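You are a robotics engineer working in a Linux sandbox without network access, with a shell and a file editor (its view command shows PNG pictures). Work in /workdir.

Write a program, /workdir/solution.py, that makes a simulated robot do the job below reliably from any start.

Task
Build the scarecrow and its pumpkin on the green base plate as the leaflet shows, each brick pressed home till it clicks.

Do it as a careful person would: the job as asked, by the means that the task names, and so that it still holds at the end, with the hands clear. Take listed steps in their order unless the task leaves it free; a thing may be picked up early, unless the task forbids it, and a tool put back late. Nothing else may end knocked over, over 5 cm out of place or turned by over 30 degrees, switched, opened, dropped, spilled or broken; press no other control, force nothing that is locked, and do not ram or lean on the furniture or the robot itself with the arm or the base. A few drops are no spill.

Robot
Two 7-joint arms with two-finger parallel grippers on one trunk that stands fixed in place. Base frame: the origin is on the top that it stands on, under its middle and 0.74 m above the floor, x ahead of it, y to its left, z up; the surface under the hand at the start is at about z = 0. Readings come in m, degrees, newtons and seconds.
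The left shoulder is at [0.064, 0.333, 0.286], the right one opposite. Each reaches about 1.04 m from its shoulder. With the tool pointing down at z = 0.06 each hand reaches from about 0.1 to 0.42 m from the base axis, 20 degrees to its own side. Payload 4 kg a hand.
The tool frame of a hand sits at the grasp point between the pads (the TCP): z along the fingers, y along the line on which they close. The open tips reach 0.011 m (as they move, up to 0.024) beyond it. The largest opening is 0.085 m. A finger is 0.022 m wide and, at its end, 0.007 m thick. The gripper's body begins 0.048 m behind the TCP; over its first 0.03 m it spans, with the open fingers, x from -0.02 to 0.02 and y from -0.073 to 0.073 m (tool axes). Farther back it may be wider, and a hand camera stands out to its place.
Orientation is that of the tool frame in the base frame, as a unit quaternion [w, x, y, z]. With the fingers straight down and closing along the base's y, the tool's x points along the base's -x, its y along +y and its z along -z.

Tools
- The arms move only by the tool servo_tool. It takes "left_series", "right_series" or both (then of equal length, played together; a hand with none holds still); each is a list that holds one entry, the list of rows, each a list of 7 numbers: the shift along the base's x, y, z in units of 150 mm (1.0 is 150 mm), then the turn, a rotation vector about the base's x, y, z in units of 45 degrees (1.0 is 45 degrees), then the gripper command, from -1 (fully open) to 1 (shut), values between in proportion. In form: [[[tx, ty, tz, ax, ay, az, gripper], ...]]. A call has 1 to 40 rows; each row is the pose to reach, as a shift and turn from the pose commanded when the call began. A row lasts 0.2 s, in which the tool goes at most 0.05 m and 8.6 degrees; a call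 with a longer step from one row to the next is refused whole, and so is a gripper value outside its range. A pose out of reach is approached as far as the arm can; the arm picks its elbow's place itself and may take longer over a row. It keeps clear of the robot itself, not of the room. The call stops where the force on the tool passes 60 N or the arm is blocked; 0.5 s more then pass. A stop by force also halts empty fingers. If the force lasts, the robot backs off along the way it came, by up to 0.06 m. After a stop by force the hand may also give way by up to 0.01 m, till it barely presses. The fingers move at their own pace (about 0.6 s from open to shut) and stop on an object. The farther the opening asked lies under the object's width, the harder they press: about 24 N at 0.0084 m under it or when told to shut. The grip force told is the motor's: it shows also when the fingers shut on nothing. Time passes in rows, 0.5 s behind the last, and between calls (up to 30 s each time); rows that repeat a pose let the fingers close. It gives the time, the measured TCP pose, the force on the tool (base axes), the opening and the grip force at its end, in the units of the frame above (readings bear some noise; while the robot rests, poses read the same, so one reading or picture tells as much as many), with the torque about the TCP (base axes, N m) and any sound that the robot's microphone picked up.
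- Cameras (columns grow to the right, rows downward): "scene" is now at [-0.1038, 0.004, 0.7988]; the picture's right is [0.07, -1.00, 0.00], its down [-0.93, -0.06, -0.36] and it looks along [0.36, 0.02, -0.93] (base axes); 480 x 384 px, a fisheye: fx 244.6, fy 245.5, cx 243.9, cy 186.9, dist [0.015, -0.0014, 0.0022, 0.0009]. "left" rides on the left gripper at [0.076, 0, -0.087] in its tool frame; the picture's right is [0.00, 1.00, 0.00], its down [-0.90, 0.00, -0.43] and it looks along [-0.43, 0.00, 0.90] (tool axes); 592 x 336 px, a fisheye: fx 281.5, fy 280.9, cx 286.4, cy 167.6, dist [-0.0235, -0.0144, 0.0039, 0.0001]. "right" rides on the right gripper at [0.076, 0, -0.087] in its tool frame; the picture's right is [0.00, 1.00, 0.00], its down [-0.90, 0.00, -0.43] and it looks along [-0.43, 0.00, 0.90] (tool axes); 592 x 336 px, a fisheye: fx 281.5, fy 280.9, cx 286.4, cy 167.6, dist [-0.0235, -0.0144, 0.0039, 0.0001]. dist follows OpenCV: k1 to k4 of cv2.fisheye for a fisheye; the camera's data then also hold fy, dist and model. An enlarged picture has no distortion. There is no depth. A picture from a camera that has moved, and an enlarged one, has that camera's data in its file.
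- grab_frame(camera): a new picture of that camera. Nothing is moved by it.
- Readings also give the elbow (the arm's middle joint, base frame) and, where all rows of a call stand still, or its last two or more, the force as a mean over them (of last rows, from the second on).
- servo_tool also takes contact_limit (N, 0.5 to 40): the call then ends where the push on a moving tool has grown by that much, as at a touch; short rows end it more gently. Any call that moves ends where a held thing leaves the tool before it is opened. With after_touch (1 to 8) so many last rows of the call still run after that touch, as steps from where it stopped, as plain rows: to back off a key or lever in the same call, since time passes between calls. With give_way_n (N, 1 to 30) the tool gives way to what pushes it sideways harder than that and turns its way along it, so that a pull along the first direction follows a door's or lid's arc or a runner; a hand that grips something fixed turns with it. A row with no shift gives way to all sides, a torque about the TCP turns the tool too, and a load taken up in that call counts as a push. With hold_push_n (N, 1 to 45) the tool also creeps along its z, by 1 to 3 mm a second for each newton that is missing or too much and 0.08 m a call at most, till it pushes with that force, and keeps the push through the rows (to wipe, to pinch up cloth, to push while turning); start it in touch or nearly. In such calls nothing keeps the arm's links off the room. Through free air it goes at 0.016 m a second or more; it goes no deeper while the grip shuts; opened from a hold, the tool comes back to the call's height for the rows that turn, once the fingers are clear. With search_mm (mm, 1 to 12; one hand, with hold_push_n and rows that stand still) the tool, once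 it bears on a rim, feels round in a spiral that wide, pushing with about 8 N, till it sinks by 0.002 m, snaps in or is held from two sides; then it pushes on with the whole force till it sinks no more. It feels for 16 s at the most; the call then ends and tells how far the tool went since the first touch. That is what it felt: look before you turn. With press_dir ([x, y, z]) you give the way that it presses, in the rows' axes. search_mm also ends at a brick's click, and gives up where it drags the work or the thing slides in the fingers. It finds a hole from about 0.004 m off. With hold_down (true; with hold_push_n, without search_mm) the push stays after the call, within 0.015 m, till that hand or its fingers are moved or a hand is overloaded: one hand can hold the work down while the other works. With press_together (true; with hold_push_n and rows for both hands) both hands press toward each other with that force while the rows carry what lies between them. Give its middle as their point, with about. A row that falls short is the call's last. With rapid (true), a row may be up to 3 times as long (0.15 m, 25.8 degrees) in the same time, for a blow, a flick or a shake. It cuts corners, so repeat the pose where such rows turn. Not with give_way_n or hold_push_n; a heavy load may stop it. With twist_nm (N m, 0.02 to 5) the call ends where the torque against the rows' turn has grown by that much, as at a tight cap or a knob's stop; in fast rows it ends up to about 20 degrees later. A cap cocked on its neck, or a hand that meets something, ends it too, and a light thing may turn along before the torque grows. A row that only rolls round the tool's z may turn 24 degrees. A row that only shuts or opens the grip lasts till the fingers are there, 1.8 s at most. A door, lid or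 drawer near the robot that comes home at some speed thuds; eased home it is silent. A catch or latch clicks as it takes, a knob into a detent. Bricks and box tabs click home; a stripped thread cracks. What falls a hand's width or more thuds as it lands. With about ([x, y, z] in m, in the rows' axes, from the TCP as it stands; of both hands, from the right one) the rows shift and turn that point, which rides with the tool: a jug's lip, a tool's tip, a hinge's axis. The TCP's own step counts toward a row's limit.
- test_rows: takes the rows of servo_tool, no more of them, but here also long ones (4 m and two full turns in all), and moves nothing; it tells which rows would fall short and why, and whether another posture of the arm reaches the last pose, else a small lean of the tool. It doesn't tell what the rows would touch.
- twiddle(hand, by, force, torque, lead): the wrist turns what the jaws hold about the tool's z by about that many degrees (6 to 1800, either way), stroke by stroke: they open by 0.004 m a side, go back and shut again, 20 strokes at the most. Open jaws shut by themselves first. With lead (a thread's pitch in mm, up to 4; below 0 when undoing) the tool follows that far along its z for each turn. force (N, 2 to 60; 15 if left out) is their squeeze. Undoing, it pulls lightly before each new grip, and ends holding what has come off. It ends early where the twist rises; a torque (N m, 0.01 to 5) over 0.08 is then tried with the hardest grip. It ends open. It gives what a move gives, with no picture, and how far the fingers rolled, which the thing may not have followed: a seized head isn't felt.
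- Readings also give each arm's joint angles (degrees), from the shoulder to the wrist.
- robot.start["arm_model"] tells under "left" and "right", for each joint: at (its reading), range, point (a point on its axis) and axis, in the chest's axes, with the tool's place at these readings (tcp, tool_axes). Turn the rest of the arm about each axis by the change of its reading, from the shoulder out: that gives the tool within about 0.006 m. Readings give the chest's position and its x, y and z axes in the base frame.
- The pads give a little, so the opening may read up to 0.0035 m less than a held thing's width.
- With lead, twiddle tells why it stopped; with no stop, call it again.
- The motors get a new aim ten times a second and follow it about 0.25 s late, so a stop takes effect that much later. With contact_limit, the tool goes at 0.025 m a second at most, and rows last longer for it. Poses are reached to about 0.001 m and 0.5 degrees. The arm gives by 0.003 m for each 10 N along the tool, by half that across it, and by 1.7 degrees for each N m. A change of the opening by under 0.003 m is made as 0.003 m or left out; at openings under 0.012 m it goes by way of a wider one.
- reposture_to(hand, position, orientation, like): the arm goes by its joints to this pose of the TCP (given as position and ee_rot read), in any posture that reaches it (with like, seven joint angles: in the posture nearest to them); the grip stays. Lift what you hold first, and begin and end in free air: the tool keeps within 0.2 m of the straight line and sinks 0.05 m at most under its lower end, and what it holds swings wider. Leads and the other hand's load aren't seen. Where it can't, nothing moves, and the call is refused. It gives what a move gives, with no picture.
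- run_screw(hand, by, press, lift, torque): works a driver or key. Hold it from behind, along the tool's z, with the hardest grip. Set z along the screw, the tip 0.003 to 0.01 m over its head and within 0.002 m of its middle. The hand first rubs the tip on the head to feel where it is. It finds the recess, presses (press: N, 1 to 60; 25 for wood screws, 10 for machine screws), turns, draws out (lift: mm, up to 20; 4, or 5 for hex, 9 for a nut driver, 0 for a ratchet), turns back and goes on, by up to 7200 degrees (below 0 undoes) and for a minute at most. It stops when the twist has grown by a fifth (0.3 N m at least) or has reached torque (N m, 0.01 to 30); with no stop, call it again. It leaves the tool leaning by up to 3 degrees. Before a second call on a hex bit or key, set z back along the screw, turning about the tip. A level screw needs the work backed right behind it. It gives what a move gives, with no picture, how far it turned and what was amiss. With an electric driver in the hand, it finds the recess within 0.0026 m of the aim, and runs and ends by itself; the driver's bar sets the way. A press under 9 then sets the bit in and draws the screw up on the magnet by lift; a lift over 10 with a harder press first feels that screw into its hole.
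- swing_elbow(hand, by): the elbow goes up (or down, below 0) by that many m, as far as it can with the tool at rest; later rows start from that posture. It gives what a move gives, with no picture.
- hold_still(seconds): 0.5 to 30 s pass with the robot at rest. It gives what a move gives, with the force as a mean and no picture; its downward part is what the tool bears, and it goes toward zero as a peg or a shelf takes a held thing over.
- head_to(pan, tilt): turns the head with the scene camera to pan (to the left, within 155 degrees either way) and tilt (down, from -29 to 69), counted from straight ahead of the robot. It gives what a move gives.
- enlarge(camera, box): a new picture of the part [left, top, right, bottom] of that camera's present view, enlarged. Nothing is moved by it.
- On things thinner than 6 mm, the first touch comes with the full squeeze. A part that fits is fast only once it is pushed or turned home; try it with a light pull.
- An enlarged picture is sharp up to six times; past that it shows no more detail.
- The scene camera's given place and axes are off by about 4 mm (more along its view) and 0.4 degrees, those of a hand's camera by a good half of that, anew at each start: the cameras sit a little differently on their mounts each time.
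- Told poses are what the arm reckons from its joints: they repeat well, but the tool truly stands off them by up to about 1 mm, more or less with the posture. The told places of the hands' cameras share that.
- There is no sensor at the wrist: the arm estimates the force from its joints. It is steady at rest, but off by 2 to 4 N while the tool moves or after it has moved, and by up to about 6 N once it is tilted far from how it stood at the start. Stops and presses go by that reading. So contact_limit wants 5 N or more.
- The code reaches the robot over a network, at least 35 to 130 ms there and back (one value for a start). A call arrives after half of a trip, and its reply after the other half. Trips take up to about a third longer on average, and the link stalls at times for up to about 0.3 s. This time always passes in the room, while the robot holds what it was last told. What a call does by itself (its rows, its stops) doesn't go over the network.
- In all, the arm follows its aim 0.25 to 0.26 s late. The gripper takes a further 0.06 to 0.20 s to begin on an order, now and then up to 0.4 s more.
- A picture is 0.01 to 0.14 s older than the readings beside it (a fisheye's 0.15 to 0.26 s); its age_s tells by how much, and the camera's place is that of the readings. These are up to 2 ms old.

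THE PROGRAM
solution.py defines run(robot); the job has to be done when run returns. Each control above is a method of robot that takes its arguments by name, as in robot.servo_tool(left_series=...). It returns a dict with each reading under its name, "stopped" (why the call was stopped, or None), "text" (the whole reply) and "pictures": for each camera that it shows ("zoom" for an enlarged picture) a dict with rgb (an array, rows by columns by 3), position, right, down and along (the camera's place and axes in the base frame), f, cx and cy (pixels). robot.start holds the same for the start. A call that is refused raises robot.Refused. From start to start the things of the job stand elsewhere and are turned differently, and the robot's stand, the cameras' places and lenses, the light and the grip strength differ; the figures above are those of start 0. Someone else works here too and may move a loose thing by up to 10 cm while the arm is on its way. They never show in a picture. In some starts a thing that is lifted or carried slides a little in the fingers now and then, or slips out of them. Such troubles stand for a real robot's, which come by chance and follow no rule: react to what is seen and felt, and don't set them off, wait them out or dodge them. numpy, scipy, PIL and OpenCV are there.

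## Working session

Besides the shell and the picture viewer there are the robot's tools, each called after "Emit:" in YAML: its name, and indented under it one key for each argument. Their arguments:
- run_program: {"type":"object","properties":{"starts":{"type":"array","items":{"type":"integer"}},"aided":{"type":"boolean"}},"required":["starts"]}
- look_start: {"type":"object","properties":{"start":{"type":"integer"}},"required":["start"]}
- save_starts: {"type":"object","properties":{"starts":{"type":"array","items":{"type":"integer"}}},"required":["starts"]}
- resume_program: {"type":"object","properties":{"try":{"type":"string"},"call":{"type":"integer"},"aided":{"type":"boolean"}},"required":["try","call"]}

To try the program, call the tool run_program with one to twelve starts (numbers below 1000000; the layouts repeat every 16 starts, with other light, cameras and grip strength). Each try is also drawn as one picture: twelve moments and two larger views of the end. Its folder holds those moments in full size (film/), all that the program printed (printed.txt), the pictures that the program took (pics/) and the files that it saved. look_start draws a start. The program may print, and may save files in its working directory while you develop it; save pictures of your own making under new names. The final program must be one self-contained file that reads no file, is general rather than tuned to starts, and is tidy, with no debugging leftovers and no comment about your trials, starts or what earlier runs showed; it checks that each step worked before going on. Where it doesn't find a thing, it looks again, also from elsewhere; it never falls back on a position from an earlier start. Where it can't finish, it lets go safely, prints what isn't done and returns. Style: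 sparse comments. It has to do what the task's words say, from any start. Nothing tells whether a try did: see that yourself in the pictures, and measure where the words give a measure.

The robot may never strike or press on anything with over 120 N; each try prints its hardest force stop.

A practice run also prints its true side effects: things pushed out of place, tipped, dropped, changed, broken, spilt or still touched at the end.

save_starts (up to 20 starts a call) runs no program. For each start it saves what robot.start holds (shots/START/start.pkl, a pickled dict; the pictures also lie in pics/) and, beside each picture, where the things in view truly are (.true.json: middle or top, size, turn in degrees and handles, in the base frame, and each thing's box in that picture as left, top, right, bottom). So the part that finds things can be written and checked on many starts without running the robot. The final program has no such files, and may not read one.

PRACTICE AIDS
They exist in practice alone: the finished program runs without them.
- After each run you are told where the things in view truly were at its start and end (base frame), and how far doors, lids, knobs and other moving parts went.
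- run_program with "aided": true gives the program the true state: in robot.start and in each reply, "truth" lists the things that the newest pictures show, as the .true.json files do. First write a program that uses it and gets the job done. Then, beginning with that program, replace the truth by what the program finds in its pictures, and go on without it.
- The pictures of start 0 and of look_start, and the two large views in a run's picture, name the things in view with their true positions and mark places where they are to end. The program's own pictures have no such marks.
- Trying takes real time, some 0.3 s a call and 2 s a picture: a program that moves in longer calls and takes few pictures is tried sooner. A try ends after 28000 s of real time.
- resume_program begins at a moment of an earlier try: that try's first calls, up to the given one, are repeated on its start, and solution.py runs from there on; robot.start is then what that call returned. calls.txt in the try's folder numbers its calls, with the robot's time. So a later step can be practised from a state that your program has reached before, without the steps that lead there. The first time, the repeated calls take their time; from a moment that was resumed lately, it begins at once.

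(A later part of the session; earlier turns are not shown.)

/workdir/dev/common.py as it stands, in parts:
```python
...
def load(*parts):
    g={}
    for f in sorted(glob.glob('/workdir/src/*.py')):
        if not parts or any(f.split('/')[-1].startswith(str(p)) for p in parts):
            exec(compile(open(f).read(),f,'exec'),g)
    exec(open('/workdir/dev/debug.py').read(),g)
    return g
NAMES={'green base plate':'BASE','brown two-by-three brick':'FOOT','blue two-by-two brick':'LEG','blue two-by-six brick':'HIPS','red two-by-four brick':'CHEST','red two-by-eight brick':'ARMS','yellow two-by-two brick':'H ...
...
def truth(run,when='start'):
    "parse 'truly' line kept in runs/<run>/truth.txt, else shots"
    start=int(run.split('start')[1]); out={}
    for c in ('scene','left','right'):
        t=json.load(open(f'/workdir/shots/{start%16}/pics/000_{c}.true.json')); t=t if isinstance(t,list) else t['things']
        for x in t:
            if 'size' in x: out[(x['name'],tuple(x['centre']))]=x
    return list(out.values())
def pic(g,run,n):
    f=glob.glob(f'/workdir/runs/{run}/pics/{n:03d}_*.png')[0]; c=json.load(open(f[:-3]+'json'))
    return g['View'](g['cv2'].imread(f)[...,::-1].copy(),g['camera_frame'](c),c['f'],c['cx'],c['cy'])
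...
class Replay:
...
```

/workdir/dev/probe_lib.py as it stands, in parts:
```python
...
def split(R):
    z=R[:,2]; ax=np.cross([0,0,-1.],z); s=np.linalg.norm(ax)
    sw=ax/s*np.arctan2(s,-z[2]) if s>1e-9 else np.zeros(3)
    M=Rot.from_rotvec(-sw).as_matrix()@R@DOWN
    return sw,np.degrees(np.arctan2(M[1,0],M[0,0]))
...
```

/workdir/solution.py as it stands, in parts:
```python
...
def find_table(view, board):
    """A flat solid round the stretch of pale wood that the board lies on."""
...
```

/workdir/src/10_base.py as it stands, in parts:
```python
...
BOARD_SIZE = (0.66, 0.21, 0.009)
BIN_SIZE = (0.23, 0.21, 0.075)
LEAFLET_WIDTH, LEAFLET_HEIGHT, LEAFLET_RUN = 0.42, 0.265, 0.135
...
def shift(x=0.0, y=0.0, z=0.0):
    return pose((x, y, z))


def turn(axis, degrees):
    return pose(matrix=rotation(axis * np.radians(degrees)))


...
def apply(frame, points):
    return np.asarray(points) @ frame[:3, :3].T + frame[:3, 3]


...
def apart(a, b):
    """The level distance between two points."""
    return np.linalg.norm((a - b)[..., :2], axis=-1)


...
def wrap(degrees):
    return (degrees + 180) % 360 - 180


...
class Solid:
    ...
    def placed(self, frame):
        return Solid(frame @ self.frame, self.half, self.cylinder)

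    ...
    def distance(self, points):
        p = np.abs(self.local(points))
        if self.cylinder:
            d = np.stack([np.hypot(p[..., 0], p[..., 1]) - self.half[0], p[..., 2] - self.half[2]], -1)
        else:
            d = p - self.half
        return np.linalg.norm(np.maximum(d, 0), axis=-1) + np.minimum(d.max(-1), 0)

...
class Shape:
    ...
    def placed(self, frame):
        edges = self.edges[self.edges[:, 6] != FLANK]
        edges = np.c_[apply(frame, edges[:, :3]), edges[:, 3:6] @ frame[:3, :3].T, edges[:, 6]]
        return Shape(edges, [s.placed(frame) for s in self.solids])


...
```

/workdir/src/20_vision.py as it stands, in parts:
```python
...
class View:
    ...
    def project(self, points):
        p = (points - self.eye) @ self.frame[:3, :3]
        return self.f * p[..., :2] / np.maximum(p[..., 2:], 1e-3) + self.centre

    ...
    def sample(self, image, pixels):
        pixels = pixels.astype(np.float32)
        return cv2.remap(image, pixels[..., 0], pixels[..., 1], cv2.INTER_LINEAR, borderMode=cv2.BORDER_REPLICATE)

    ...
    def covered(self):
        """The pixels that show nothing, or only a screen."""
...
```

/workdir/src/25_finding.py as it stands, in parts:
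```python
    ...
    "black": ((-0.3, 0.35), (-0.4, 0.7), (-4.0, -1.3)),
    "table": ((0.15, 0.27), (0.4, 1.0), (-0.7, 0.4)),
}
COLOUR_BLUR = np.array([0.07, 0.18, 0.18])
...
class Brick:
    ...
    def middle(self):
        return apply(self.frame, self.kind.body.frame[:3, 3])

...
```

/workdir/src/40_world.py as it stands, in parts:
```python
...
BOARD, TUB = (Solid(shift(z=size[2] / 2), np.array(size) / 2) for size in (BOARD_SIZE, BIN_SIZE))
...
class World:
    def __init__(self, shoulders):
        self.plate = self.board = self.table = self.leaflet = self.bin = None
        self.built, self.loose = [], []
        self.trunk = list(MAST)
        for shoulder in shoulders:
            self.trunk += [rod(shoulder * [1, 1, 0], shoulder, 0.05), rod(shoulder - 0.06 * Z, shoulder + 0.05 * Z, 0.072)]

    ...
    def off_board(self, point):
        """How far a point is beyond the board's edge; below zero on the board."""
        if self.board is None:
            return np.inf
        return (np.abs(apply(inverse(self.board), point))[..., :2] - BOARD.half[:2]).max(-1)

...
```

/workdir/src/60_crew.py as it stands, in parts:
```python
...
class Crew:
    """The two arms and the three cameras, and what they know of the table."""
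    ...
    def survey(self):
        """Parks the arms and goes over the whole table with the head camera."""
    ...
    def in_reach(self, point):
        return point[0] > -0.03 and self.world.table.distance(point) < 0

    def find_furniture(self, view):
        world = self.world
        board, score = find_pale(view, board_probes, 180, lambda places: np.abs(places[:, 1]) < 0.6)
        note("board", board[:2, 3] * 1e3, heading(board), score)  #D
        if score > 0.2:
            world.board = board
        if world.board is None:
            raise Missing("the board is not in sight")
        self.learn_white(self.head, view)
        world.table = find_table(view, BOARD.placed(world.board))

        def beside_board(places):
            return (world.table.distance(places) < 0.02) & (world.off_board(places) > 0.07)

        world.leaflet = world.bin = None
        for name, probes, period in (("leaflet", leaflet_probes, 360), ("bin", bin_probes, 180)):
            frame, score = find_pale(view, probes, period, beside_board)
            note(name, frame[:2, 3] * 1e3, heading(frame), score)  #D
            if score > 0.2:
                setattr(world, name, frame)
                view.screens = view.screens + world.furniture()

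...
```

Emit:
run_program:
  starts: [24,25,26,27,28,29,30,31]
  aided: true

```text
start 24: the program ran to its end; ended at 25 s after 17 calls; force stops 0; side effects: none; picture: runs/012_start24/film.png
truly, at the start (base frame, m): green base plate middle [0.402, -0.08, 0.014], turned -2.0 degrees; brown two-by-three brick middle [0.728, -0.146, 0.017], turned -93.0 degrees; brown two-by-three brick middle [0.579, -0.21, 0.012], turned -16.0 degrees; blue two-by-two brick middle [0.225, 0.076, 0.021], turned 172.0 degrees; blue two-by-two brick middle [0.079, 0.103, 0.016], turned 135.0 degrees; blue two-by-six brick middle [0.13, 0.032, 0.021], turned 178.0 degrees; red two-by-four brick middle [0.684, 0.025, 0.021], turned -1.0 degrees; red two-by-eight brick middle [0.215, -0.038, 0.021], turned -179.0 degrees; yellow two-by-two brick middle [0.381, 0.059, 0.021], turned -72.0 degrees; yellow two-by-two brick middle [0.149, -0.281, 0.012], turned 71.0 degrees; orange round brick middle [0.073, -0.094, 0.021], turned -147.0 degrees; black two-by-four building plate middle [0.558, -0.062, 0.014], turned 169.0 degrees; black two-by-two brick middle [0.547, -0.124, 0.021], turned 178.0 degrees; orange round brick middle [0.181, -0.16, 0.012], turned -30.0 degrees; scarecrow leaflet middle [0.368, 0.233, 0.133], turned 2.0 degrees; brick play board middle [0.397, -0.023, 0.005], turned 0.0 degrees
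truly, at the end (base frame, m): green base plate middle [0.402, -0.08, 0.014], turned -2.0 degrees; brown two-by-three brick middle [0.728, -0.146, 0.017], turned -93.0 degrees; brown two-by-three brick middle [0.579, -0.21, 0.012], turned -16.0 degrees; blue two-by-two brick middle [0.225, 0.076, 0.021], turned 172.0 degrees; blue two-by-two brick middle [0.079, 0.103, 0.016], turned 135.0 degrees; blue two-by-six brick middle [0.13, 0.032, 0.021], turned 178.0 degrees; red two-by-four brick middle [0.684, 0.025, 0.021], turned -1.0 degrees; red two-by-eight brick middle [0.215, -0.038, 0.021], turned -179.0 degrees; yellow two-by-two brick middle [0.381, 0.059, 0.021], turned -72.0 degrees; yellow two-by-two brick middle [0.149, -0.281, 0.012], turned 71.0 degrees; orange round brick middle [0.073, -0.094, 0.021], turned -147.0 degrees; black two-by-four building plate middle [0.558, -0.062, 0.014], turned 169.0 degrees; black two-by-two brick middle [0.547, -0.124, 0.021], turned 178.0 degrees; orange round brick middle [0.181, -0.16, 0.012], turned -30.0 degrees

start 25: the program ran to its end; ended at 26 s after 17 calls; force stops 0; side effects: none; picture: runs/012_start25/film.png
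truly, at the start (base frame, m): green base plate middle [0.348, -0.233, 0.014], turned -153.0 degrees; brown two-by-three brick middle [0.188, -0.426, 0.012], turned -109.0 degrees; brown two-by-three brick middle [0.091, -0.477, 0.012], turned 172.0 degrees; blue two-by-two brick middle [0.456, -0.055, 0.012], turned -166.0 degrees; blue two-by-two brick middle [0.369, -0.054, 0.021], turned 131.0 degrees; blue two-by-six brick middle [0.405, 0.113, 0.018], turned -28.0 degrees; red two-by-four brick middle [0.386, -0.537, 0.021], turned -119.0 degrees; red two-by-eight brick middle [0.31, -0.048, 0.021], turned 90.0 degrees; yellow two-by-two brick middle [0.379, -0.362, 0.021], turned 92.0 degrees; yellow two-by-two brick middle [0.102, -0.049, 0.012], turned -72.0 degrees; orange round brick middle [0.188, 0.111, 0.012], turned 164.0 degrees; black two-by-four building plate middle [0.291, -0.506, 0.014], turned -156.0 degrees; black two-by-two brick middle [0.207, -0.559, 0.012], turned -69.0 degrees; orange round brick middle [0.189, 0.033, 0.012], turned 86.0 degrees; scarecrow leaflet middle [0.545, -0.308, 0.133], turned -90.0 degrees; orange t-shirt middle [0.317, -0.742, 0.033], its own corners (two of the hem, then the upper outer ends) [[0.262, -0.773, 0.006], [0.273, -0.707, 0.006], [0.298, -0.658, 0.008], [0.344, -0.766, 0.005]], the middle of its top edge [0.317, -0.68, 0.031], 21% lying open
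truly, at the end (base frame, m): green base plate middle [0.348, -0.233, 0.014], turned -153.0 degrees; brown two-by-three brick middle [0.188, -0.426, 0.012], turned -109.0 degrees; brown two-by-three brick middle [0.091, -0.477, 0.012], turned 172.0 degrees; blue two-by-two brick middle [0.456, -0.055, 0.012], turned -166.0 degrees; blue two-by-two brick middle [0.369, -0.054, 0.021], turned 131.0 degrees; blue two-by-six brick middle [0.405, 0.113, 0.018], turned -28.0 degrees; red two-by-four brick middle [0.386, -0.537, 0.021], turned -119.0 degrees; red two-by-eight brick middle [0.31, -0.048, 0.021], turned 90.0 degrees; yellow two-by-two brick middle [0.379, -0.362, 0.021], turned 92.0 degrees; yellow two-by-two brick middle [0.102, -0.049, 0.012], turned -72.0 degrees; orange round brick middle [0.188, 0.111, 0.012], turned 164.0 degrees; black two-by-four building plate middle [0.291, -0.506, 0.014], turned -156.0 degrees; black two-by-two brick middle [0.207, -0.559, 0.012], turned -69.0 degrees; orange round brick middle [0.189, 0.033, 0.012], turned 86.0 degrees

start 26: the program ran to its end; ended at 24 s after 17 calls; force stops 0; side effects: none; picture: runs/012_start26/film.png
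truly, at the start (base frame, m): green base plate middle [0.283, -0.216, 0.014], turned 108.0 degrees; brown two-by-three brick middle [0.185, -0.564, 0.012], turned -2.0 degrees; brown two-by-three brick middle [0.074, -0.446, 0.012], turned 41.0 degrees; blue two-by-two brick middle [0.46, 0.067, 0.012], turned -30.0 degrees; blue two-by-two brick middle [0.338, 0.118, 0.017], turned -130.0 degrees; blue two-by-six brick middle [0.389, -0.002, 0.021], turned -100.0 degrees; red two-by-four brick middle [0.409, -0.45, 0.021], turned -41.0 degrees; red two-by-eight brick middle [0.31, -0.048, 0.021], turned 90.0 degrees; yellow two-by-two brick middle [0.406, -0.251, 0.021], turned -136.0 degrees; yellow two-by-two brick middle [0.256, 0.111, 0.017], turned -169.0 degrees; orange round brick middle [0.196, 0.101, 0.012], turned -105.0 degrees; black two-by-four building plate middle [0.397, -0.375, 0.014], turned -153.0 degrees; black two-by-two brick middle [0.186, -0.387, 0.012], turned -33.0 degrees; orange round brick middle [0.138, -0.02, 0.012], turned -110.0 degrees; orange t-shirt middle [0.317, -0.742, 0.033], its own corners (two of the hem, then the upper outer ends) [[0.262, -0.773, 0.006], [0.273, -0.707, 0.006], [0.298, -0.658, 0.008], [0.344, -0.766, 0.005]], the middle of its top edge [0.317, -0.68, 0.031], 21% lying open; small laundry bin middle [0.305, -0.735, 0.038], turned -90.0 degrees
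truly, at the end (base frame, m): green base plate middle [0.283, -0.216, 0.014], turned 108.0 degrees; brown two-by-three brick middle [0.185, -0.564, 0.012], turned -2.0 degrees; brown two-by-three brick middle [0.074, -0.446, 0.012], turned 41.0 degrees; blue two-by-two brick middle [0.46, 0.067, 0.012], turned -30.0 degrees; blue two-by-two brick middle [0.338, 0.118, 0.017], turned -130.0 degrees; blue two-by-six brick middle [0.389, -0.002, 0.021], turned -100.0 degrees; red two-by-four brick middle [0.409, -0.45, 0.021], turned -41.0 degrees; red two-by-eight brick middle [0.31, -0.048, 0.021], turned 90.0 degrees; yellow two-by-two brick middle [0.406, -0.251, 0.021], turned -136.0 degrees; yellow two-by-two brick middle [0.256, 0.111, 0.017], turned -169.0 degrees; orange round brick middle [0.196, 0.101, 0.012], turned -105.0 degrees; black two-by-four building plate middle [0.397, -0.375, 0.014], turned -153.0 degrees; black two-by-two brick middle [0.186, -0.387, 0.012], turned -33.0 degrees; orange round brick middle [0.138, -0.02, 0.012], turned -110.0 degrees

start 27: the program ran to its end; ended at 24 s after 17 calls; force stops 0; side effects: none; picture: runs/012_start27/film.png
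truly, at the start (base frame, m): green base plate middle [0.314, -0.255, 0.014], turned -48.0 degrees; brown two-by-three brick middle [0.114, -0.406, 0.012], turned 177.0 degrees; brown two-by-three brick middle [0.262, -0.448, 0.021], turned 180.0 degrees; blue two-by-two brick middle [0.31, 0.073, 0.021], turned -32.0 degrees; blue two-by-two brick middle [0.411, 0.13, 0.012], turned 3.0 degrees; blue two-by-six brick middle [0.411, 0.027, 0.021], turned -107.0 degrees; red two-by-four brick middle [0.412, -0.439, 0.021], turned 115.0 degrees; red two-by-eight brick middle [0.31, -0.048, 0.021], turned 90.0 degrees; yellow two-by-two brick middle [0.46, -0.245, 0.012], turned -123.0 degrees; yellow two-by-two brick middle [0.165, 0.036, 0.012], turned -86.0 degrees; orange round brick middle [0.226, -0.032, 0.021], turned 24.0 degrees; black two-by-four building plate middle [0.314, -0.529, 0.014], turned -62.0 degrees; black two-by-two brick middle [0.186, -0.571, 0.012], turned 136.0 degrees; orange round brick middle [0.109, -0.048, 0.012], turned 144.0 degrees; scarecrow leaflet middle [0.612, -0.199, 0.133], turned -91.0 degrees; brick play board middle [0.325, -0.23, 0.005], turned -90.0 degrees
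truly, at the end (base frame, m): green base plate middle [0.314, -0.255, 0.014], turned -48.0 degrees; brown two-by-three brick middle [0.114, -0.406, 0.012], turned 177.0 degrees; brown two-by-three brick middle [0.262, -0.448, 0.021], turned 180.0 degrees; blue two-by-two brick middle [0.31, 0.073, 0.021], turned -32.0 degrees; blue two-by-two brick middle [0.411, 0.13, 0.012], turned 3.0 degrees; blue two-by-six brick middle [0.411, 0.027, 0.021], turned -107.0 degrees; red two-by-four brick middle [0.412, -0.439, 0.021], turned 115.0 degrees; red two-by-eight brick middle [0.31, -0.048, 0.021], turned 90.0 degrees; yellow two-by-two brick middle [0.46, -0.245, 0.012], turned -123.0 degrees; yellow two-by-two brick middle [0.165, 0.036, 0.012], turned -86.0 degrees; orange round brick middle [0.226, -0.032, 0.021], turned 24.0 degrees; black two-by-four building plate middle [0.314, -0.529, 0.014], turned -62.0 degrees; black two-by-two brick middle [0.186, -0.571, 0.012], turned 136.0 degrees; orange round brick middle [0.109, -0.048, 0.012], turned 144.0 degrees

start 28: the program ran to its end; ended at 23 s after 15 calls; force stops 0; side effects: none; picture: runs/012_start28/film.png
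truly, at the start (base frame, m): green base plate middle [0.327, -0.212, 0.014], turned 104.0 degrees; brown two-by-three brick middle [0.104, -0.445, 0.012], turned 96.0 degrees; brown two-by-three brick middle [0.262, -0.413, 0.021], turned -82.0 degrees; blue two-by-two brick middle [0.387, -0.026, 0.021], turned -175.0 degrees; blue two-by-two brick middle [0.462, 0.074, 0.012], turned -7.0 degrees; blue two-by-six brick middle [0.358, 0.063, 0.021], turned 1.0 degrees; red two-by-four brick middle [0.391, -0.408, 0.021], turned 68.0 degrees; red two-by-eight brick middle [0.31, -0.048, 0.021], turned 90.0 degrees; yellow two-by-two brick middle [0.447, -0.215, 0.017], turned -134.0 degrees; yellow two-by-two brick middle [0.19, 0.053, 0.012], turned -170.0 degrees; orange round brick middle [0.192, -0.073, 0.012], turned 120.0 degrees; black two-by-four building plate middle [0.339, -0.559, 0.014], turned 26.0 degrees; black two-by-two brick middle [0.188, -0.415, 0.012], turned 59.0 degrees; orange round brick middle [0.262, 0.115, 0.016], turned 160.0 degrees; scarecrow leaflet middle [0.617, -0.233, 0.133], turned -88.0 degrees; brick play board middle [0.325, -0.23, 0.005], turned -90.0 degrees
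truly, at the end (base frame, m): green base plate middle [0.327, -0.212, 0.014], turned 104.0 degrees; brown two-by-three brick middle [0.104, -0.445, 0.012], turned 96.0 degrees; brown two-by-three brick middle [0.262, -0.413, 0.021], turned -82.0 degrees; blue two-by-two brick middle [0.387, -0.026, 0.021], turned -175.0 degrees; blue two-by-two brick middle [0.462, 0.074, 0.012], turned -7.0 degrees; blue two-by-six brick middle [0.358, 0.063, 0.021], turned 1.0 degrees; red two-by-four brick middle [0.391, -0.408, 0.021], turned 68.0 degrees; red two-by-eight brick middle [0.31, -0.048, 0.021], turned 90.0 degrees; yellow two-by-two brick middle [0.447, -0.215, 0.017], turned -134.0 degrees; yellow two-by-two brick middle [0.19, 0.053, 0.012], turned -170.0 degrees; orange round brick middle [0.192, -0.073, 0.012], turned 120.0 degrees; black two-by-four building plate middle [0.339, -0.559, 0.014], turned 26.0 degrees; black two-by-two brick middle [0.188, -0.415, 0.012], turned 59.0 degrees; orange round brick middle [0.262, 0.115, 0.016], turned 160.0 degrees

start 29: the program ran to its end; ended at 22 s after 15 calls; force stops 0; side effects: none; picture: runs/012_start29/film.png
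truly, at the start (base frame, m): green base plate middle [0.475, -0.003, 0.014], turned -121.0 degrees; brown two-by-three brick middle [0.625, -0.218, 0.012], turned -174.0 degrees; brown two-by-three brick middle [0.699, -0.22, 0.012], turned -42.0 degrees; blue two-by-two brick middle [0.27, 0.04, 0.021], turned 52.0 degrees; blue two-by-two brick middle [0.247, 0.11, 0.012], turned 39.0 degrees; blue two-by-six brick middle [0.121, -0.02, 0.017], turned -51.0 degrees; red two-by-four brick middle [0.675, -0.078, 0.021], turned 11.0 degrees; red two-by-eight brick middle [0.298, -0.04, 0.021], turned -180.0 degrees; yellow two-by-two brick middle [0.599, -0.05, 0.021], turned -133.0 degrees; yellow two-by-two brick middle [0.185, -0.256, 0.012], turned -48.0 degrees; orange round brick middle [0.12, -0.133, 0.012], turned -128.0 degrees; black two-by-four building plate middle [0.718, 0.077, 0.014], turned 179.0 degrees; black two-by-two brick middle [0.83, -0.119, 0.012], turned -114.0 degrees; orange round brick middle [0.218, -0.19, 0.012], turned -157.0 degrees; scarecrow leaflet middle [0.426, 0.289, 0.133], turned 1.0 degrees; brick play board middle [0.48, -0.025, 0.005], turned 0.0 degrees
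truly, at the end (base frame, m): green base plate middle [0.475, -0.003, 0.014], turned -121.0 degrees; brown two-by-three brick middle [0.625, -0.218, 0.012], turned -174.0 degrees; brown two-by-three brick middle [0.699, -0.22, 0.012], turned -42.0 degrees; blue two-by-two brick middle [0.27, 0.04, 0.021], turned 52.0 degrees; blue two-by-two brick middle [0.247, 0.11, 0.012], turned 39.0 degrees; blue two-by-six brick middle [0.121, -0.02, 0.017], turned -51.0 degrees; red two-by-four brick middle [0.675, -0.078, 0.021], turned 11.0 degrees; red two-by-eight brick middle [0.298, -0.04, 0.021], turned -180.0 degrees; yellow two-by-two brick middle [0.599, -0.05, 0.021], turned -133.0 degrees; yellow two-by-two brick middle [0.185, -0.256, 0.012], turned -48.0 degrees; orange round brick middle [0.12, -0.133, 0.012], turned -128.0 degrees; black two-by-four building plate middle [0.718, 0.077, 0.014], turned 179.0 degrees; black two-by-two brick middle [0.83, -0.119, 0.012], turned -114.0 degrees; orange round brick middle [0.218, -0.19, 0.012], turned -157.0 degrees

start 30: the program ran to its end; ended at 25 s after 17 calls; force stops 0; side effects: none; picture: runs/012_start30/film.png
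truly, at the start (base frame, m): green base plate middle [0.369, 0.129, 0.014], turned -8.0 degrees; brown two-by-three brick middle [0.187, -0.129, 0.012], turned 158.0 degrees; brown two-by-three brick middle [0.124, -0.009, 0.012], turned 53.0 degrees; blue two-by-two brick middle [0.361, 0.373, 0.021], turned -131.0 degrees; blue two-by-two brick middle [0.455, 0.504, 0.012], turned -5.0 degrees; blue two-by-six brick middle [0.387, 0.477, 0.021], turned 96.0 degrees; red two-by-four brick middle [0.435, -0.03, 0.02], turned 8.0 degrees; red two-by-eight brick middle [0.31, 0.352, 0.021], turned 90.0 degrees; yellow two-by-two brick middle [0.401, 0.242, 0.021], turned 123.0 degrees; yellow two-by-two brick middle [0.186, 0.407, 0.012], turned 80.0 degrees; orange round brick middle [0.217, 0.498, 0.016], turned 40.0 degrees; black two-by-four building plate middle [0.328, -0.151, 0.014], turned 31.0 degrees; black two-by-two brick middle [0.26, -0.036, 0.021], turned -170.0 degrees; orange round brick middle [0.207, 0.318, 0.016], turned 133.0 degrees; scarecrow leaflet middle [0.594, 0.04, 0.133], turned -88.0 degrees; brick play board middle [0.325, 0.17, 0.005], turned -90.0 degrees
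truly, at the end (base frame, m): green base plate middle [0.369, 0.129, 0.014], turned -8.0 degrees; brown two-by-three brick middle [0.187, -0.129, 0.012], turned 158.0 degrees; brown two-by-three brick middle [0.124, -0.009, 0.012], turned 53.0 degrees; blue two-by-two brick middle [0.361, 0.373, 0.021], turned -131.0 degrees; blue two-by-two brick middle [0.455, 0.504, 0.012], turned -5.0 degrees; blue two-by-six brick middle [0.387, 0.477, 0.021], turned 96.0 degrees; red two-by-four brick middle [0.435, -0.03, 0.02], turned 8.0 degrees; red two-by-eight brick middle [0.31, 0.352, 0.021], turned 90.0 degrees; yellow two-by-two brick middle [0.401, 0.242, 0.021], turned 123.0 degrees; yellow two-by-two brick middle [0.186, 0.407, 0.012], turned 80.0 degrees; orange round brick middle [0.217, 0.498, 0.016], turned 40.0 degrees; black two-by-four building plate middle [0.328, -0.151, 0.014], turned 31.0 degrees; black two-by-two brick middle [0.26, -0.036, 0.021], turned -170.0 degrees; orange round brick middle [0.207, 0.318, 0.016], turned 133.0 degrees

start 31: the program ran to its end; ended at 24 s after 17 calls; force stops 0; side effects: none; picture: runs/012_start31/film.png
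truly, at the start (base frame, m): green base plate middle [0.332, -0.232, 0.014], turned 122.0 degrees; brown two-by-three brick middle [0.126, -0.459, 0.012], turned 112.0 degrees; brown two-by-three brick middle [0.244, -0.374, 0.021], turned 91.0 degrees; blue two-by-two brick middle [0.443, 0.11, 0.012], turned 47.0 degrees; blue two-by-two brick middle [0.455, -0.02, 0.012], turned -84.0 degrees; blue two-by-six brick middle [0.358, 0.082, 0.021], turned -46.0 degrees; red two-by-four brick middle [0.426, -0.44, 0.021], turned -112.0 degrees; red two-by-eight brick middle [0.31, -0.048, 0.021], turned 90.0 degrees; yellow two-by-two brick middle [0.32, -0.348, 0.021], turned 43.0 degrees; yellow two-by-two brick middle [0.224, 0.128, 0.012], turned 158.0 degrees; orange round brick middle [0.147, -0.081, 0.012], turned -134.0 degrees; black two-by-four building plate middle [0.309, -0.419, 0.014], turned -131.0 degrees; black two-by-two brick middle [0.223, -0.499, 0.021], turned -87.0 degrees; orange round brick middle [0.238, -0.003, 0.021], turned 141.0 degrees; scarecrow leaflet middle [0.61, -0.214, 0.133], turned -88.0 degrees; orange t-shirt middle [0.317, -0.742, 0.033], its own corners (two of the hem, then the upper outer ends) [[0.262, -0.773, 0.006], [0.273, -0.707, 0.006], [0.298, -0.658, 0.008], [0.344, -0.766, 0.005]], the middle of its top edge [0.317, -0.68, 0.031], 21% lying open
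truly, at the end (base frame, m): green base plate middle [0.332, -0.232, 0.014], turned 122.0 degrees; brown two-by-three brick middle [0.126, -0.459, 0.012], turned 112.0 degrees; brown two-by-three brick middle [0.244, -0.374, 0.021], turned 91.0 degrees; blue two-by-two brick middle [0.443, 0.11, 0.012], turned 47.0 degrees; blue two-by-two brick middle [0.455, -0.02, 0.012], turned -84.0 degrees; blue two-by-six brick middle [0.358, 0.082, 0.021], turned -46.0 degrees; red two-by-four brick middle [0.426, -0.44, 0.021], turned -112.0 degrees; red two-by-eight brick middle [0.31, -0.048, 0.021], turned 90.0 degrees; yellow two-by-two brick middle [0.32, -0.348, 0.021], turned 43.0 degrees; yellow two-by-two brick middle [0.224, 0.128, 0.012], turned 158.0 degrees; orange round brick middle [0.147, -0.081, 0.012], turned -134.0 degrees; black two-by-four building plate middle [0.309, -0.419, 0.014], turned -131.0 degrees; black two-by-two brick middle [0.223, -0.499, 0.021], turned -87.0 degrees; orange round brick middle [0.238, -0.003, 0.021], turned 141.0 degrees
```

```bash
cd /workdir && export OMP_NUM_THREADS=1 OPENBLAS_NUM_THREADS=1 && cat > dev/t_survey.py <<'E'
import sys; sys.path.insert(0,'/workdir/dev')
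from common import *
g=load(); globals().update(g)
verbose='-v' in sys.argv
g['note']=lambda *a: print(*map(g['_f'],a),end=' | ') if verbose else None
g['note_stock']=lambda w:None
for i in [a for a in sys.argv[1:] if a.isdigit()]:
    r=Replay('01[12]_start'+i); c=Crew(r); t=time.time(); print(i,end=' ')
    c.survey(); w=c.world
    T=[x for x in truth('start'+i) if x['name'] in NAMES and 'green' not in x['name']]
    U=[]
    for x in T:
        if all(np.linalg.norm(np.array(x['centre'])-u['centre'])>.01 for u in U): U.append(x)
    good=[];bad=[];err=[]
    for b in w.loose:
        x=min(U,key=lambda x:np.linalg.norm(b.middle[:2]-x['centre'][:2])); d=np.linalg.norm(b.middle[:2]-x['centre'][:2])
        if d<.02 and g[NAMES[x['name']]] is b.kind: good.append(b.merit); x['ok']=1; err.append(d)
        else: bad.append('%s %d,%d %.2f'%(b.kind.name[:9],*b.middle[:2]*1e3,b.merit))
    print('%.0fs'%(time.time()-t),len(good),'low',np.round(sorted(good)[:2],2),'err %.0f'%(max(err)*1e3),'BAD',bad,'MISS',['%s %d,%d'%(NAMES[x['name']],x['centre'][0]*1e3,x['centre'][1]*1e3) for x in U if 'ok' not in x],flush=True)
E
(python3 dev/t_survey.py -v 16 17 18 19 20 21 22 23 > /tmp/a.txt 2>&1 &  python3 dev/t_survey.py -v 24 25 26 27 28 29 30 31 > /tmp/b.txt 2>&1; wait); cat /tmp/a.txt /tmp/b.txt | cut -c1-420
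python3 - <<'E'
import cv2,glob,numpy as np
ims=[]
for i in (16,19,22,24,27,29):
    f=sorted(glob.glob(f'/workdir/runs/01[12]_start{i}/pics/*_zoom.png'))[0]; ims.append(cv2.imread(f)[20:340])
cv2.imwrite('/tmp/m.png',np.vstack([np.hstack(ims[:3]),np.hstack(ims[3:])]))
E
```

```text
16 board [324 -122] 90.30 0.30 | leaflet [556 -130] -100.40 0.28 | bin [306 -611] 80.50 0.41 | 16s 13 low [0.42 0.69] err 19 BAD [] MISS []
17 board [327 -225] 91.30 0.34 | leaflet [599 -302] -89.70 0.27 | bin [311 -740] 92.50 0.36 | 13s 12 low [0.59 0.62] err 8 BAD ['yellow 2x 758,-52 0.42', 'yellow 2x 752,66 0.41'] MISS ['FOOT 188,-555']
18 board [324 -231] 88.80 0.29 | leaflet [564 -162] -89.50 0.28 | bin [307 -742] 91.50 0.39 | 20s 12 low [0.64 0.69] err 6 BAD ['black 2x4 898,-729 0.51', 'black 2x4 896,-823 0.49', 'black 2x4 888,-578 0.47', 'brown 2x3 835,-544 0.37'] MISS ['FOOT 136,-468']
19 board [324 172] 90.00 0.31 | leaflet [564 197] -88.30 0.23 | bin [307 -333] 90.60 0.56 | 12s 12 low [0.45 0.62] err 9 BAD ['yellow 2x 755,-84 0.39', 'brown 2x3 283,810 0.36', 'yellow 2x 751,-172 0.36'] MISS ['ROUND 189,530']
20 board [321 -226] 90.00 0.33 | leaflet [581 -131] -93.70 0.34 | bin [315 -738] 88.10 0.41 | 12s 13 low [0.54 0.63] err 7 BAD ['yellow 2x 739,-569 0.36'] MISS []
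21 board [327 -226] 89.70 0.32 | leaflet [594 -183] -92.80 0.28 | bin [312 -738] 92.20 0.41 | 12s 11 low [0.54 0.69] err 9 BAD [] MISS ['FOOT 211,-529', 'FOOT 87,-426']
22 board [330 -226] 90.30 0.33 | leaflet [572 -203] -93.40 0.30 | bin [309 -738] 91.30 0.39 | 10s 12 low [0.61 0.61] err 9 BAD ['yellow 2x 755,58 0.40'] MISS ['FOOT 137,-464']
23 board [326 -131] 90.00 0.39 | leaflet [577 -85] -92.10 0.30 | bin [755 -614] 85.20 0.37 | 18s 12 low [0.73 0.73] err 6 BAD ['black 2x2 246,-580 0.59', 'black 2x2 247,-744 0.48', 'brown 2x3 288,-586 0.43', 'black 2x4 390,-760 0.42', 'brown 2x3 248,-662 0.41', 'black 2x4 399,-593 0.40', 'black 2x4 444,-659 0.35'] MISS ['FOOT 116,-443']
24 board [396 -23] 0.30 0.24 | leaflet [371 224] 0.90 0.18 | bin [825 -248] 84.50 0.32 | 23s 11 low [0.7  0.71] err 5 BAD ['black 2x4 510,174 0.41', 'brown 2x3 477,-421 0.38', 'black 2x2 992,-135 0.37', 'blue 2x2  523,332 0.37', 'black 2x4 1006,41 0.36', 'brown 2x3 331,-421 0.36'] MISS ['FOOT 728,-146', 'LEG 225,76']
25 board [319 -362] 90.00 0.30 | leaflet [511 -307] -90.40 0.26 | bin [534 -697] 17.10 0.28 | 17s 11 low [0.49 0.74] err 16 BAD ['black 2x4 436,-767 0.48', 'brown 2x3 244,-726 0.41', 'black 2x2 384,-707 0.37', 'brown 2x3 298,-823 0.36', 'brown 2x3 282,-693 0.36'] MISS ['FOOT 92,-477', 'HAT 207,-558']
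26 board [322 -230] 90.10 0.36 | leaflet [539 -228] -89.60 0.32 | bin [311 -743] 93.60 0.43 | 10s 10 low [0.63 0.66] err 9 BAD [] MISS ['FOOT 185,-564', 'FOOT 74,-446', 'LEG 460,67']
27 board [312 -227] 89.30 0.27 | leaflet [570 -198] -92.60 0.30 | bin [298 -728] 92.50 0.42 | 10s 11 low [0.6  0.67] err 17 BAD [] MISS ['FOOT 114,-406', 'HAT 186,-571']
28 board [324 -225] 91.30 0.32 | leaflet [587 -227] -89.30 0.26 | bin [310 -732] 88.60 0.39 | 10s 11 low [0.57 0.64] err 5 BAD [] MISS ['FOOT 104,-445', 'LEG 462,74']
29 board [481 -25] 0.30 0.25 | leaflet [436 287] -0.80 0.23 | bin [920 -255] 87.50 0.34 | 14s 12 low [0.55 0.6 ] err 10 BAD ['black 2x4 842,-117 0.57', 'yellow 2x -8,404 0.42', 'yellow 2x 21,-420 0.42', 'yellow 2x 224,-425 0.39', 'yellow 2x -9,-528 0.36', 'brown 2x3 981,-111 0.36'] MISS ['HAT 830,-119']
30 board [322 167] 89.70 0.34 | leaflet [566 39] -87.50 0.27 | bin [310 -336] 91.60 0.56 | 12s 11 low [0.53 0.69] err 5 BAD [] MISS ['LEG 455,504', 'ROUND 217,498']
31 board [325 -225] 90.30 0.30 | leaflet [584 -207] -89.60 0.24 | bin [309 -735] 92.50 0.39 | 8s 9 low [0.68 0.72] err 5 BAD [] MISS ['FOOT 127,-459', 'LEG 443,110', 'HAT 223,-499', 'ROUND 238,-3']
```

View /tmp/m.png

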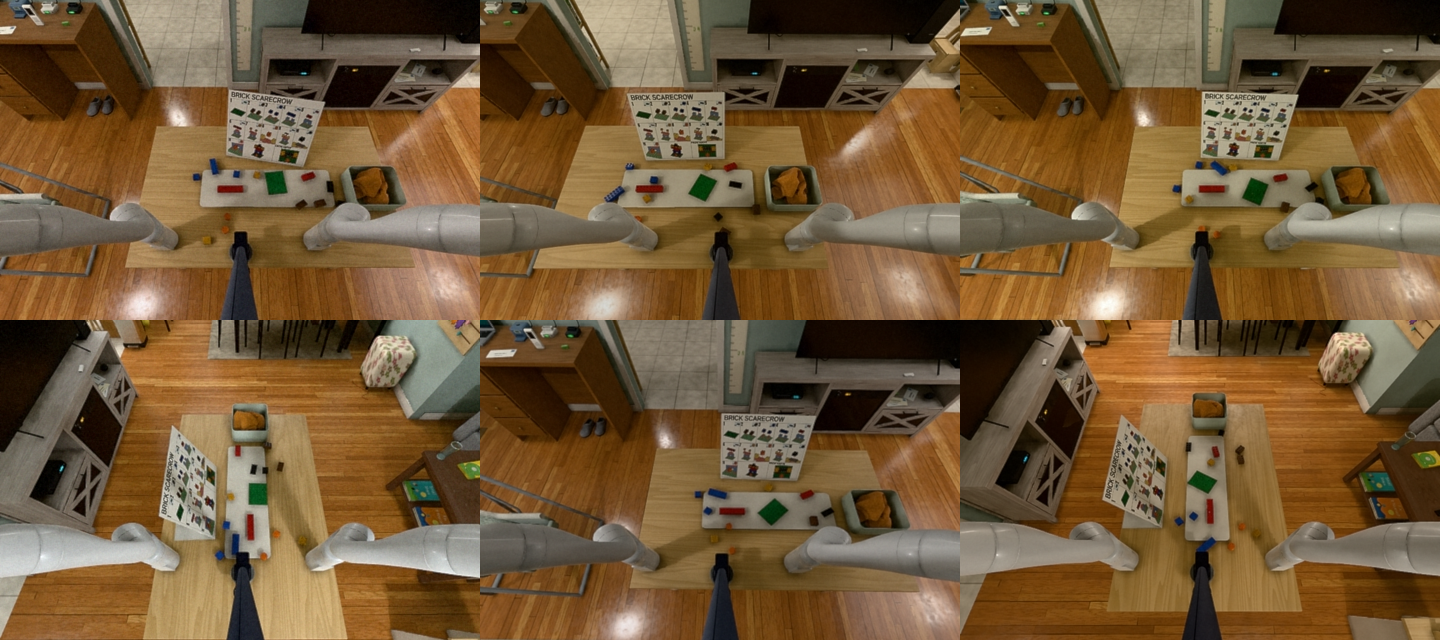

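```bash
cd /workdir && export OMP_NUM_THREADS=1 OPENBLAS_NUM_THREADS=1 && cat > src/27_things.py <<'E'


# ---------------------------------------------------------------- finding the board, the leaflet and the bin

def border(length, width, grow, z=0.0):
    """Points along the four sides of a rectangle, without its corners, each moved outward."""
    t = np.linspace(-0.42, 0.42, 8)[:, None]
    sides = [t * length * X + s * (width / 2 + grow) * Y for s in (-1, 1)]
    sides += [t * width * Y + s * (length / 2 + grow) * X for s in (-1, 1)]
    return np.array(sides) + z * Z


SHEET = shift(z=LEAFLET_HEIGHT / 2) @ turn(X, np.degrees(np.arctan2(LEAFLET_HEIGHT, LEAFLET_RUN)))
SHEET_LENGTH = np.hypot(LEAFLET_HEIGHT, LEAFLET_RUN)


# Probes: points that look pale, and beside each two points of which one looks warmer; grouped by side.

def board_probes(d):
    return np.array([border(*BOARD_SIZE[:2], grow, BOARD_SIZE[2]) for grow in (-d, d, d)])


def leaflet_probes(d):
    return np.array([apply(SHEET, border(LEAFLET_WIDTH, SHEET_LENGTH, grow)).reshape(1, -1, 3) for grow in (-d, d, d)])


def bin_probes(d):
    length, width, height = BIN_SIZE
    wall, contents = border(length, width, -0.006, 0.75 * height), border(length / 3, width / 3, 0, height / 2)
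    outside = [border(length, width, d, z) for z in (height, 0)]
    return np.array([[wall, wall], [outside[0], contents], [outside[1], contents]]).reshape(3, 2, -1, 3)


def find_pale(view, probes, period, allowed):
    """The pose of a pale thing, by the step in warmth of colour from it to the wood around it."""
    warmth = np.log((view.smooth[..., 0] + 8) / (view.smooth[..., 2] + 8))
    warmth[view.covered()] = np.nan
    warmth = np.pad(warmth[1:-1, 1:-1], 1, constant_values=np.nan)
    matrix = view.frame[:3, :3].astype(np.float32)

    def ranked(places, yaws, d):
        points = probes(d)
        offsets = (places - view.eye).astype(np.float32) @ matrix
        results = []
        for yaw in yaws:
            p = offsets[:, None] + apply(turn(Z, yaw), points.reshape(-1, 3)).astype(np.float32) @ matrix
            values = view.sample(warmth, view.f * p[..., :2] / p[..., 2:] + view.centre).reshape(-1, *points.shape[:3])
            steps = np.clip(np.fmax(values[:, 1], values[:, 2]) - values[:, 0], -0.2, 0.6)
            sides = np.nan_to_num(steps, nan=0.15).mean(2)
            results.append(np.c_[(sides.mean(1) + sides.min(1)) / 2, places[:, :2], np.full(len(places), yaw)])
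        results = np.vstack(results)
        return results[np.argsort(-results[:, 0])]

    def refined(guess):
        for step, d in ((0.005, 0.008), (0.0015, 0.004)):
            around = np.mgrid[-5:6, -5:6, 0:1].reshape(3, -1).T * step
            guess = ranked(around + [*guess[1:3], 0], guess[3] + np.arange(-5, 6) * step * 200, d)[0]
        return guess

    places = np.mgrid[0.1:1.1:0.02, -0.95:0.95:0.02, 0:1].reshape(3, -1).T
    guesses, found = ranked(places[allowed(places)], np.arange(0, period, 5), 0.018), []
    for _ in range(5):
        found.append(refined(guesses[0]))
        guesses = guesses[(apart(guesses[:, 1:], guesses[0, 1:]) > 0.04) | (np.abs(wrap(guesses[:, 3] - guesses[0, 3])) > 20)]
    score, x, y, yaw = max(found, key=lambda guess: guess[0])
    return shift(x, y) @ turn(Z, yaw), score
E
python3 - <<'E'
import re
s=open('src/60_crew.py').read()
s=s.replace('''        return point[0] > -0.03 and self.world.table.distance(point) < 0
''','''        return point[0] > -0.03 and self.world.off_board(point) < 0.27
''')
s=s.replace('''        world.table = find_table(view, BOARD.placed(world.board))

        def beside_board(places):
            return (world.table.distance(places) < 0.02) & (world.off_board(places) > 0.07)
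''','''
        def beside_board(places):
            return np.abs(world.off_board(places) - 0.22) < 0.15
''')
s=s.replace('''        if score > 0.2:
            world.board''','''        if score > 0.12:
            world.board''').replace('''            if score > 0.2:
                setattr''','''            if score > 0.12:
                setattr''')
open('src/60_crew.py','w').write(s)
s=open('src/40_world.py').read()
s=s.replace("self.board = self.table = self.leaflet","self.board = self.leaflet")
open('src/40_world.py','w').write(s)
s=open('src/25_finding.py').read()
s=s.replace('''    "table": ((0.15, 0.27), (0.4, 1.0), (-0.7, 0.4)),
''','')
open('src/25_finding.py','w').write(s)
E
cat > /tmp/sv.sh <<'E'
cd /workdir; export OMP_NUM_THREADS=1 OPENBLAS_NUM_THREADS=1
(python3 dev/t_survey.py $1 16 17 18 19 20 21 22 23 > /tmp/a.txt 2>&1 &  python3 dev/t_survey.py $1 24 25 26 27 28 29 30 31 > /tmp/b.txt 2>&1; wait); cat /tmp/a.txt /tmp/b.txt | cut -c1-360
E
bash /tmp/sv.sh -v
```

```text
16 board [327 -122] 90.00 0.23 | leaflet [556 -130] -100.40 0.28 | bin [308 -622] 85.60 0.44 | 11s 13 low [0.42 0.69] err 19 BAD [] MISS []
17 board [330 -223] 91.60 0.27 | leaflet [598 -302] -89.70 0.27 | bin [322 -739] -178.80 0.44 | 11s 12 low [0.59 0.62] err 8 BAD [] MISS ['FOOT 188,-555']
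18 board [327 -226] 87.70 0.23 | leaflet [564 -162] -89.50 0.28 | bin [328 -718] 66.30 0.45 | 11s 11 low [0.69 0.71] err 6 BAD [] MISS ['FOOT 136,-468', 'HAT 246,-579']
19 board [325 24] 91.40 0.19 | leaflet [564 197] -88.30 0.23 | bin [750 -461] 88.50 0.42 | 19s 12 low [0.45 0.62] err 9 BAD ['black 2x2 243,-281 0.45', 'black 2x4 389,-435 0.42', 'brown 2x3 277,-273 0.42', 'black 2x4 391,-259 0.41', 'black 2x2 244,-428 0.40', 'brown 2x3 245,-380 0.39', 'brown 2x3 245,-325 0.38'] MISS ['ROUND 189,530']
20 board [322 -225] 90.60 0.28 | leaflet [580 -131] -93.70 0.34 | bin [315 -743] 93.90 0.46 | 11s 12 low [0.55 0.63] err 6 BAD [] MISS ['LEG 444,-65']
21 board [327 -223] 90.10 0.27 | leaflet [594 -183] -92.80 0.28 | bin [314 -737] 90.10 0.44 | 11s 11 low [0.54 0.69] err 9 BAD [] MISS ['FOOT 211,-529', 'FOOT 87,-426']
22 board [330 -226] 90.30 0.29 | leaflet [572 -203] -93.40 0.30 | bin [320 -736] 2.20 0.44 | 10s 12 low [0.61 0.61] err 9 BAD [] MISS ['FOOT 137,-464']
23 board [325 -128] 90.40 0.30 | leaflet [577 -85] -92.10 0.30 | bin [314 -635] 2.70 0.44 | 12s 12 low [0.73 0.73] err 6 BAD [] MISS ['FOOT 116,-443']
24 board [398 -23] 0.30 0.21 | leaflet [176 188] 89.90 0.21 | bin [906 -46] 90.60 0.45 | 17s 10 low [0.52 0.7 ] err 5 BAD ['black 2x4 510,174 0.41', 'red 2x4 b 254,248 0.40', 'black 2x4 750,-88 0.37', 'blue 2x2  523,332 0.37'] MISS ['LEG 225,76', 'LEG 79,103', 'HIPS 130,32']
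25 board [318 -231] 90.10 0.26 | leaflet [511 -307] -90.40 0.26 | bin [310 -752] 93.80 0.46 | 10s 11 low [0.49 0.74] err 16 BAD [] MISS ['FOOT 92,-477', 'HAT 207,-558']
26 board [322 -231] 90.30 0.33 | leaflet [539 -228] -89.60 0.32 | bin [310 -743] 94.20 0.46 | 11s 10 low [0.63 0.66] err 9 BAD [] MISS ['FOOT 185,-564', 'FOOT 74,-446', 'LEG 460,67']
27 board [314 -228] 89.30 0.25 | leaflet [570 -198] -93.00 0.30 | bin [305 -728] 89.50 0.43 | 9s 11 low [0.6  0.66] err 17 BAD [] MISS ['FOOT 114,-406', 'HAT 186,-571']
28 board [325 -226] 89.80 0.28 | leaflet [587 -227] -89.30 0.26 | bin [314 -741] 94.90 0.44 | 11s 11 low [0.57 0.64] err 5 BAD [] MISS ['FOOT 104,-445', 'LEG 462,74']
29 board [485 -26] 0.70 0.21 | leaflet [436 287] -0.80 0.23 | bin [1012 -45] 91.50 0.46 | 11s 12 low [0.55 0.6 ] err 10 BAD ['black 2x4 829,-116 0.57'] MISS ['HAT 830,-119']
30 board [322 172] 90.00 0.26 | leaflet [566 39] -87.50 0.27 | bin [310 -336] 91.70 0.57 | 11s 11 low [0.53 0.69] err 5 BAD [] MISS ['LEG 455,504', 'ROUND 217,498']
31 board [327 -225] 90.30 0.26 | leaflet [584 -207] -89.60 0.24 | bin [310 -738] 90.70 0.43 | 9s 9 low [0.68 0.72] err 5 BAD [] MISS ['FOOT 127,-459', 'LEG 443,110', 'HAT 223,-499', 'ROUND 238,-3']
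```

```bash
cd /workdir && export OMP_NUM_THREADS=1 OPENBLAS_NUM_THREADS=1 && cat > /tmp/w.py <<'E'
import sys; sys.path.insert(0,'/workdir/dev')
from common import *
g=load(); globals().update(g)
ims=[]
for i in (19,25,24):
    f=sorted(glob.glob(f'/workdir/runs/01[12]_start{i}/pics/*_zoom.png'))[0]
    v=pic(g,f.split('/')[3],int(f.split('/')[-1][:3]))
    grid=np.mgrid[1.15:-.1:-.004,.95:-.95:-.004,.009:1].transpose(1,2,3,0)[:,:,0]
    im=v.sample(v.smooth,v.project(grid))
    w=np.log((im[...,0]+8)/(im[...,2]+8))
    ims.append(np.vstack([np.clip(im*1.3,0,255).astype(np.uint8)[...,::-1],cv2.applyColorMap(np.clip(w*200+20,0,255).astype(np.uint8),cv2.COLORMAP_JET)]))
cv2.imwrite('/tmp/m.png',np.hstack(ims))
E
python3 /tmp/w.py
```

```text
(no output)
```

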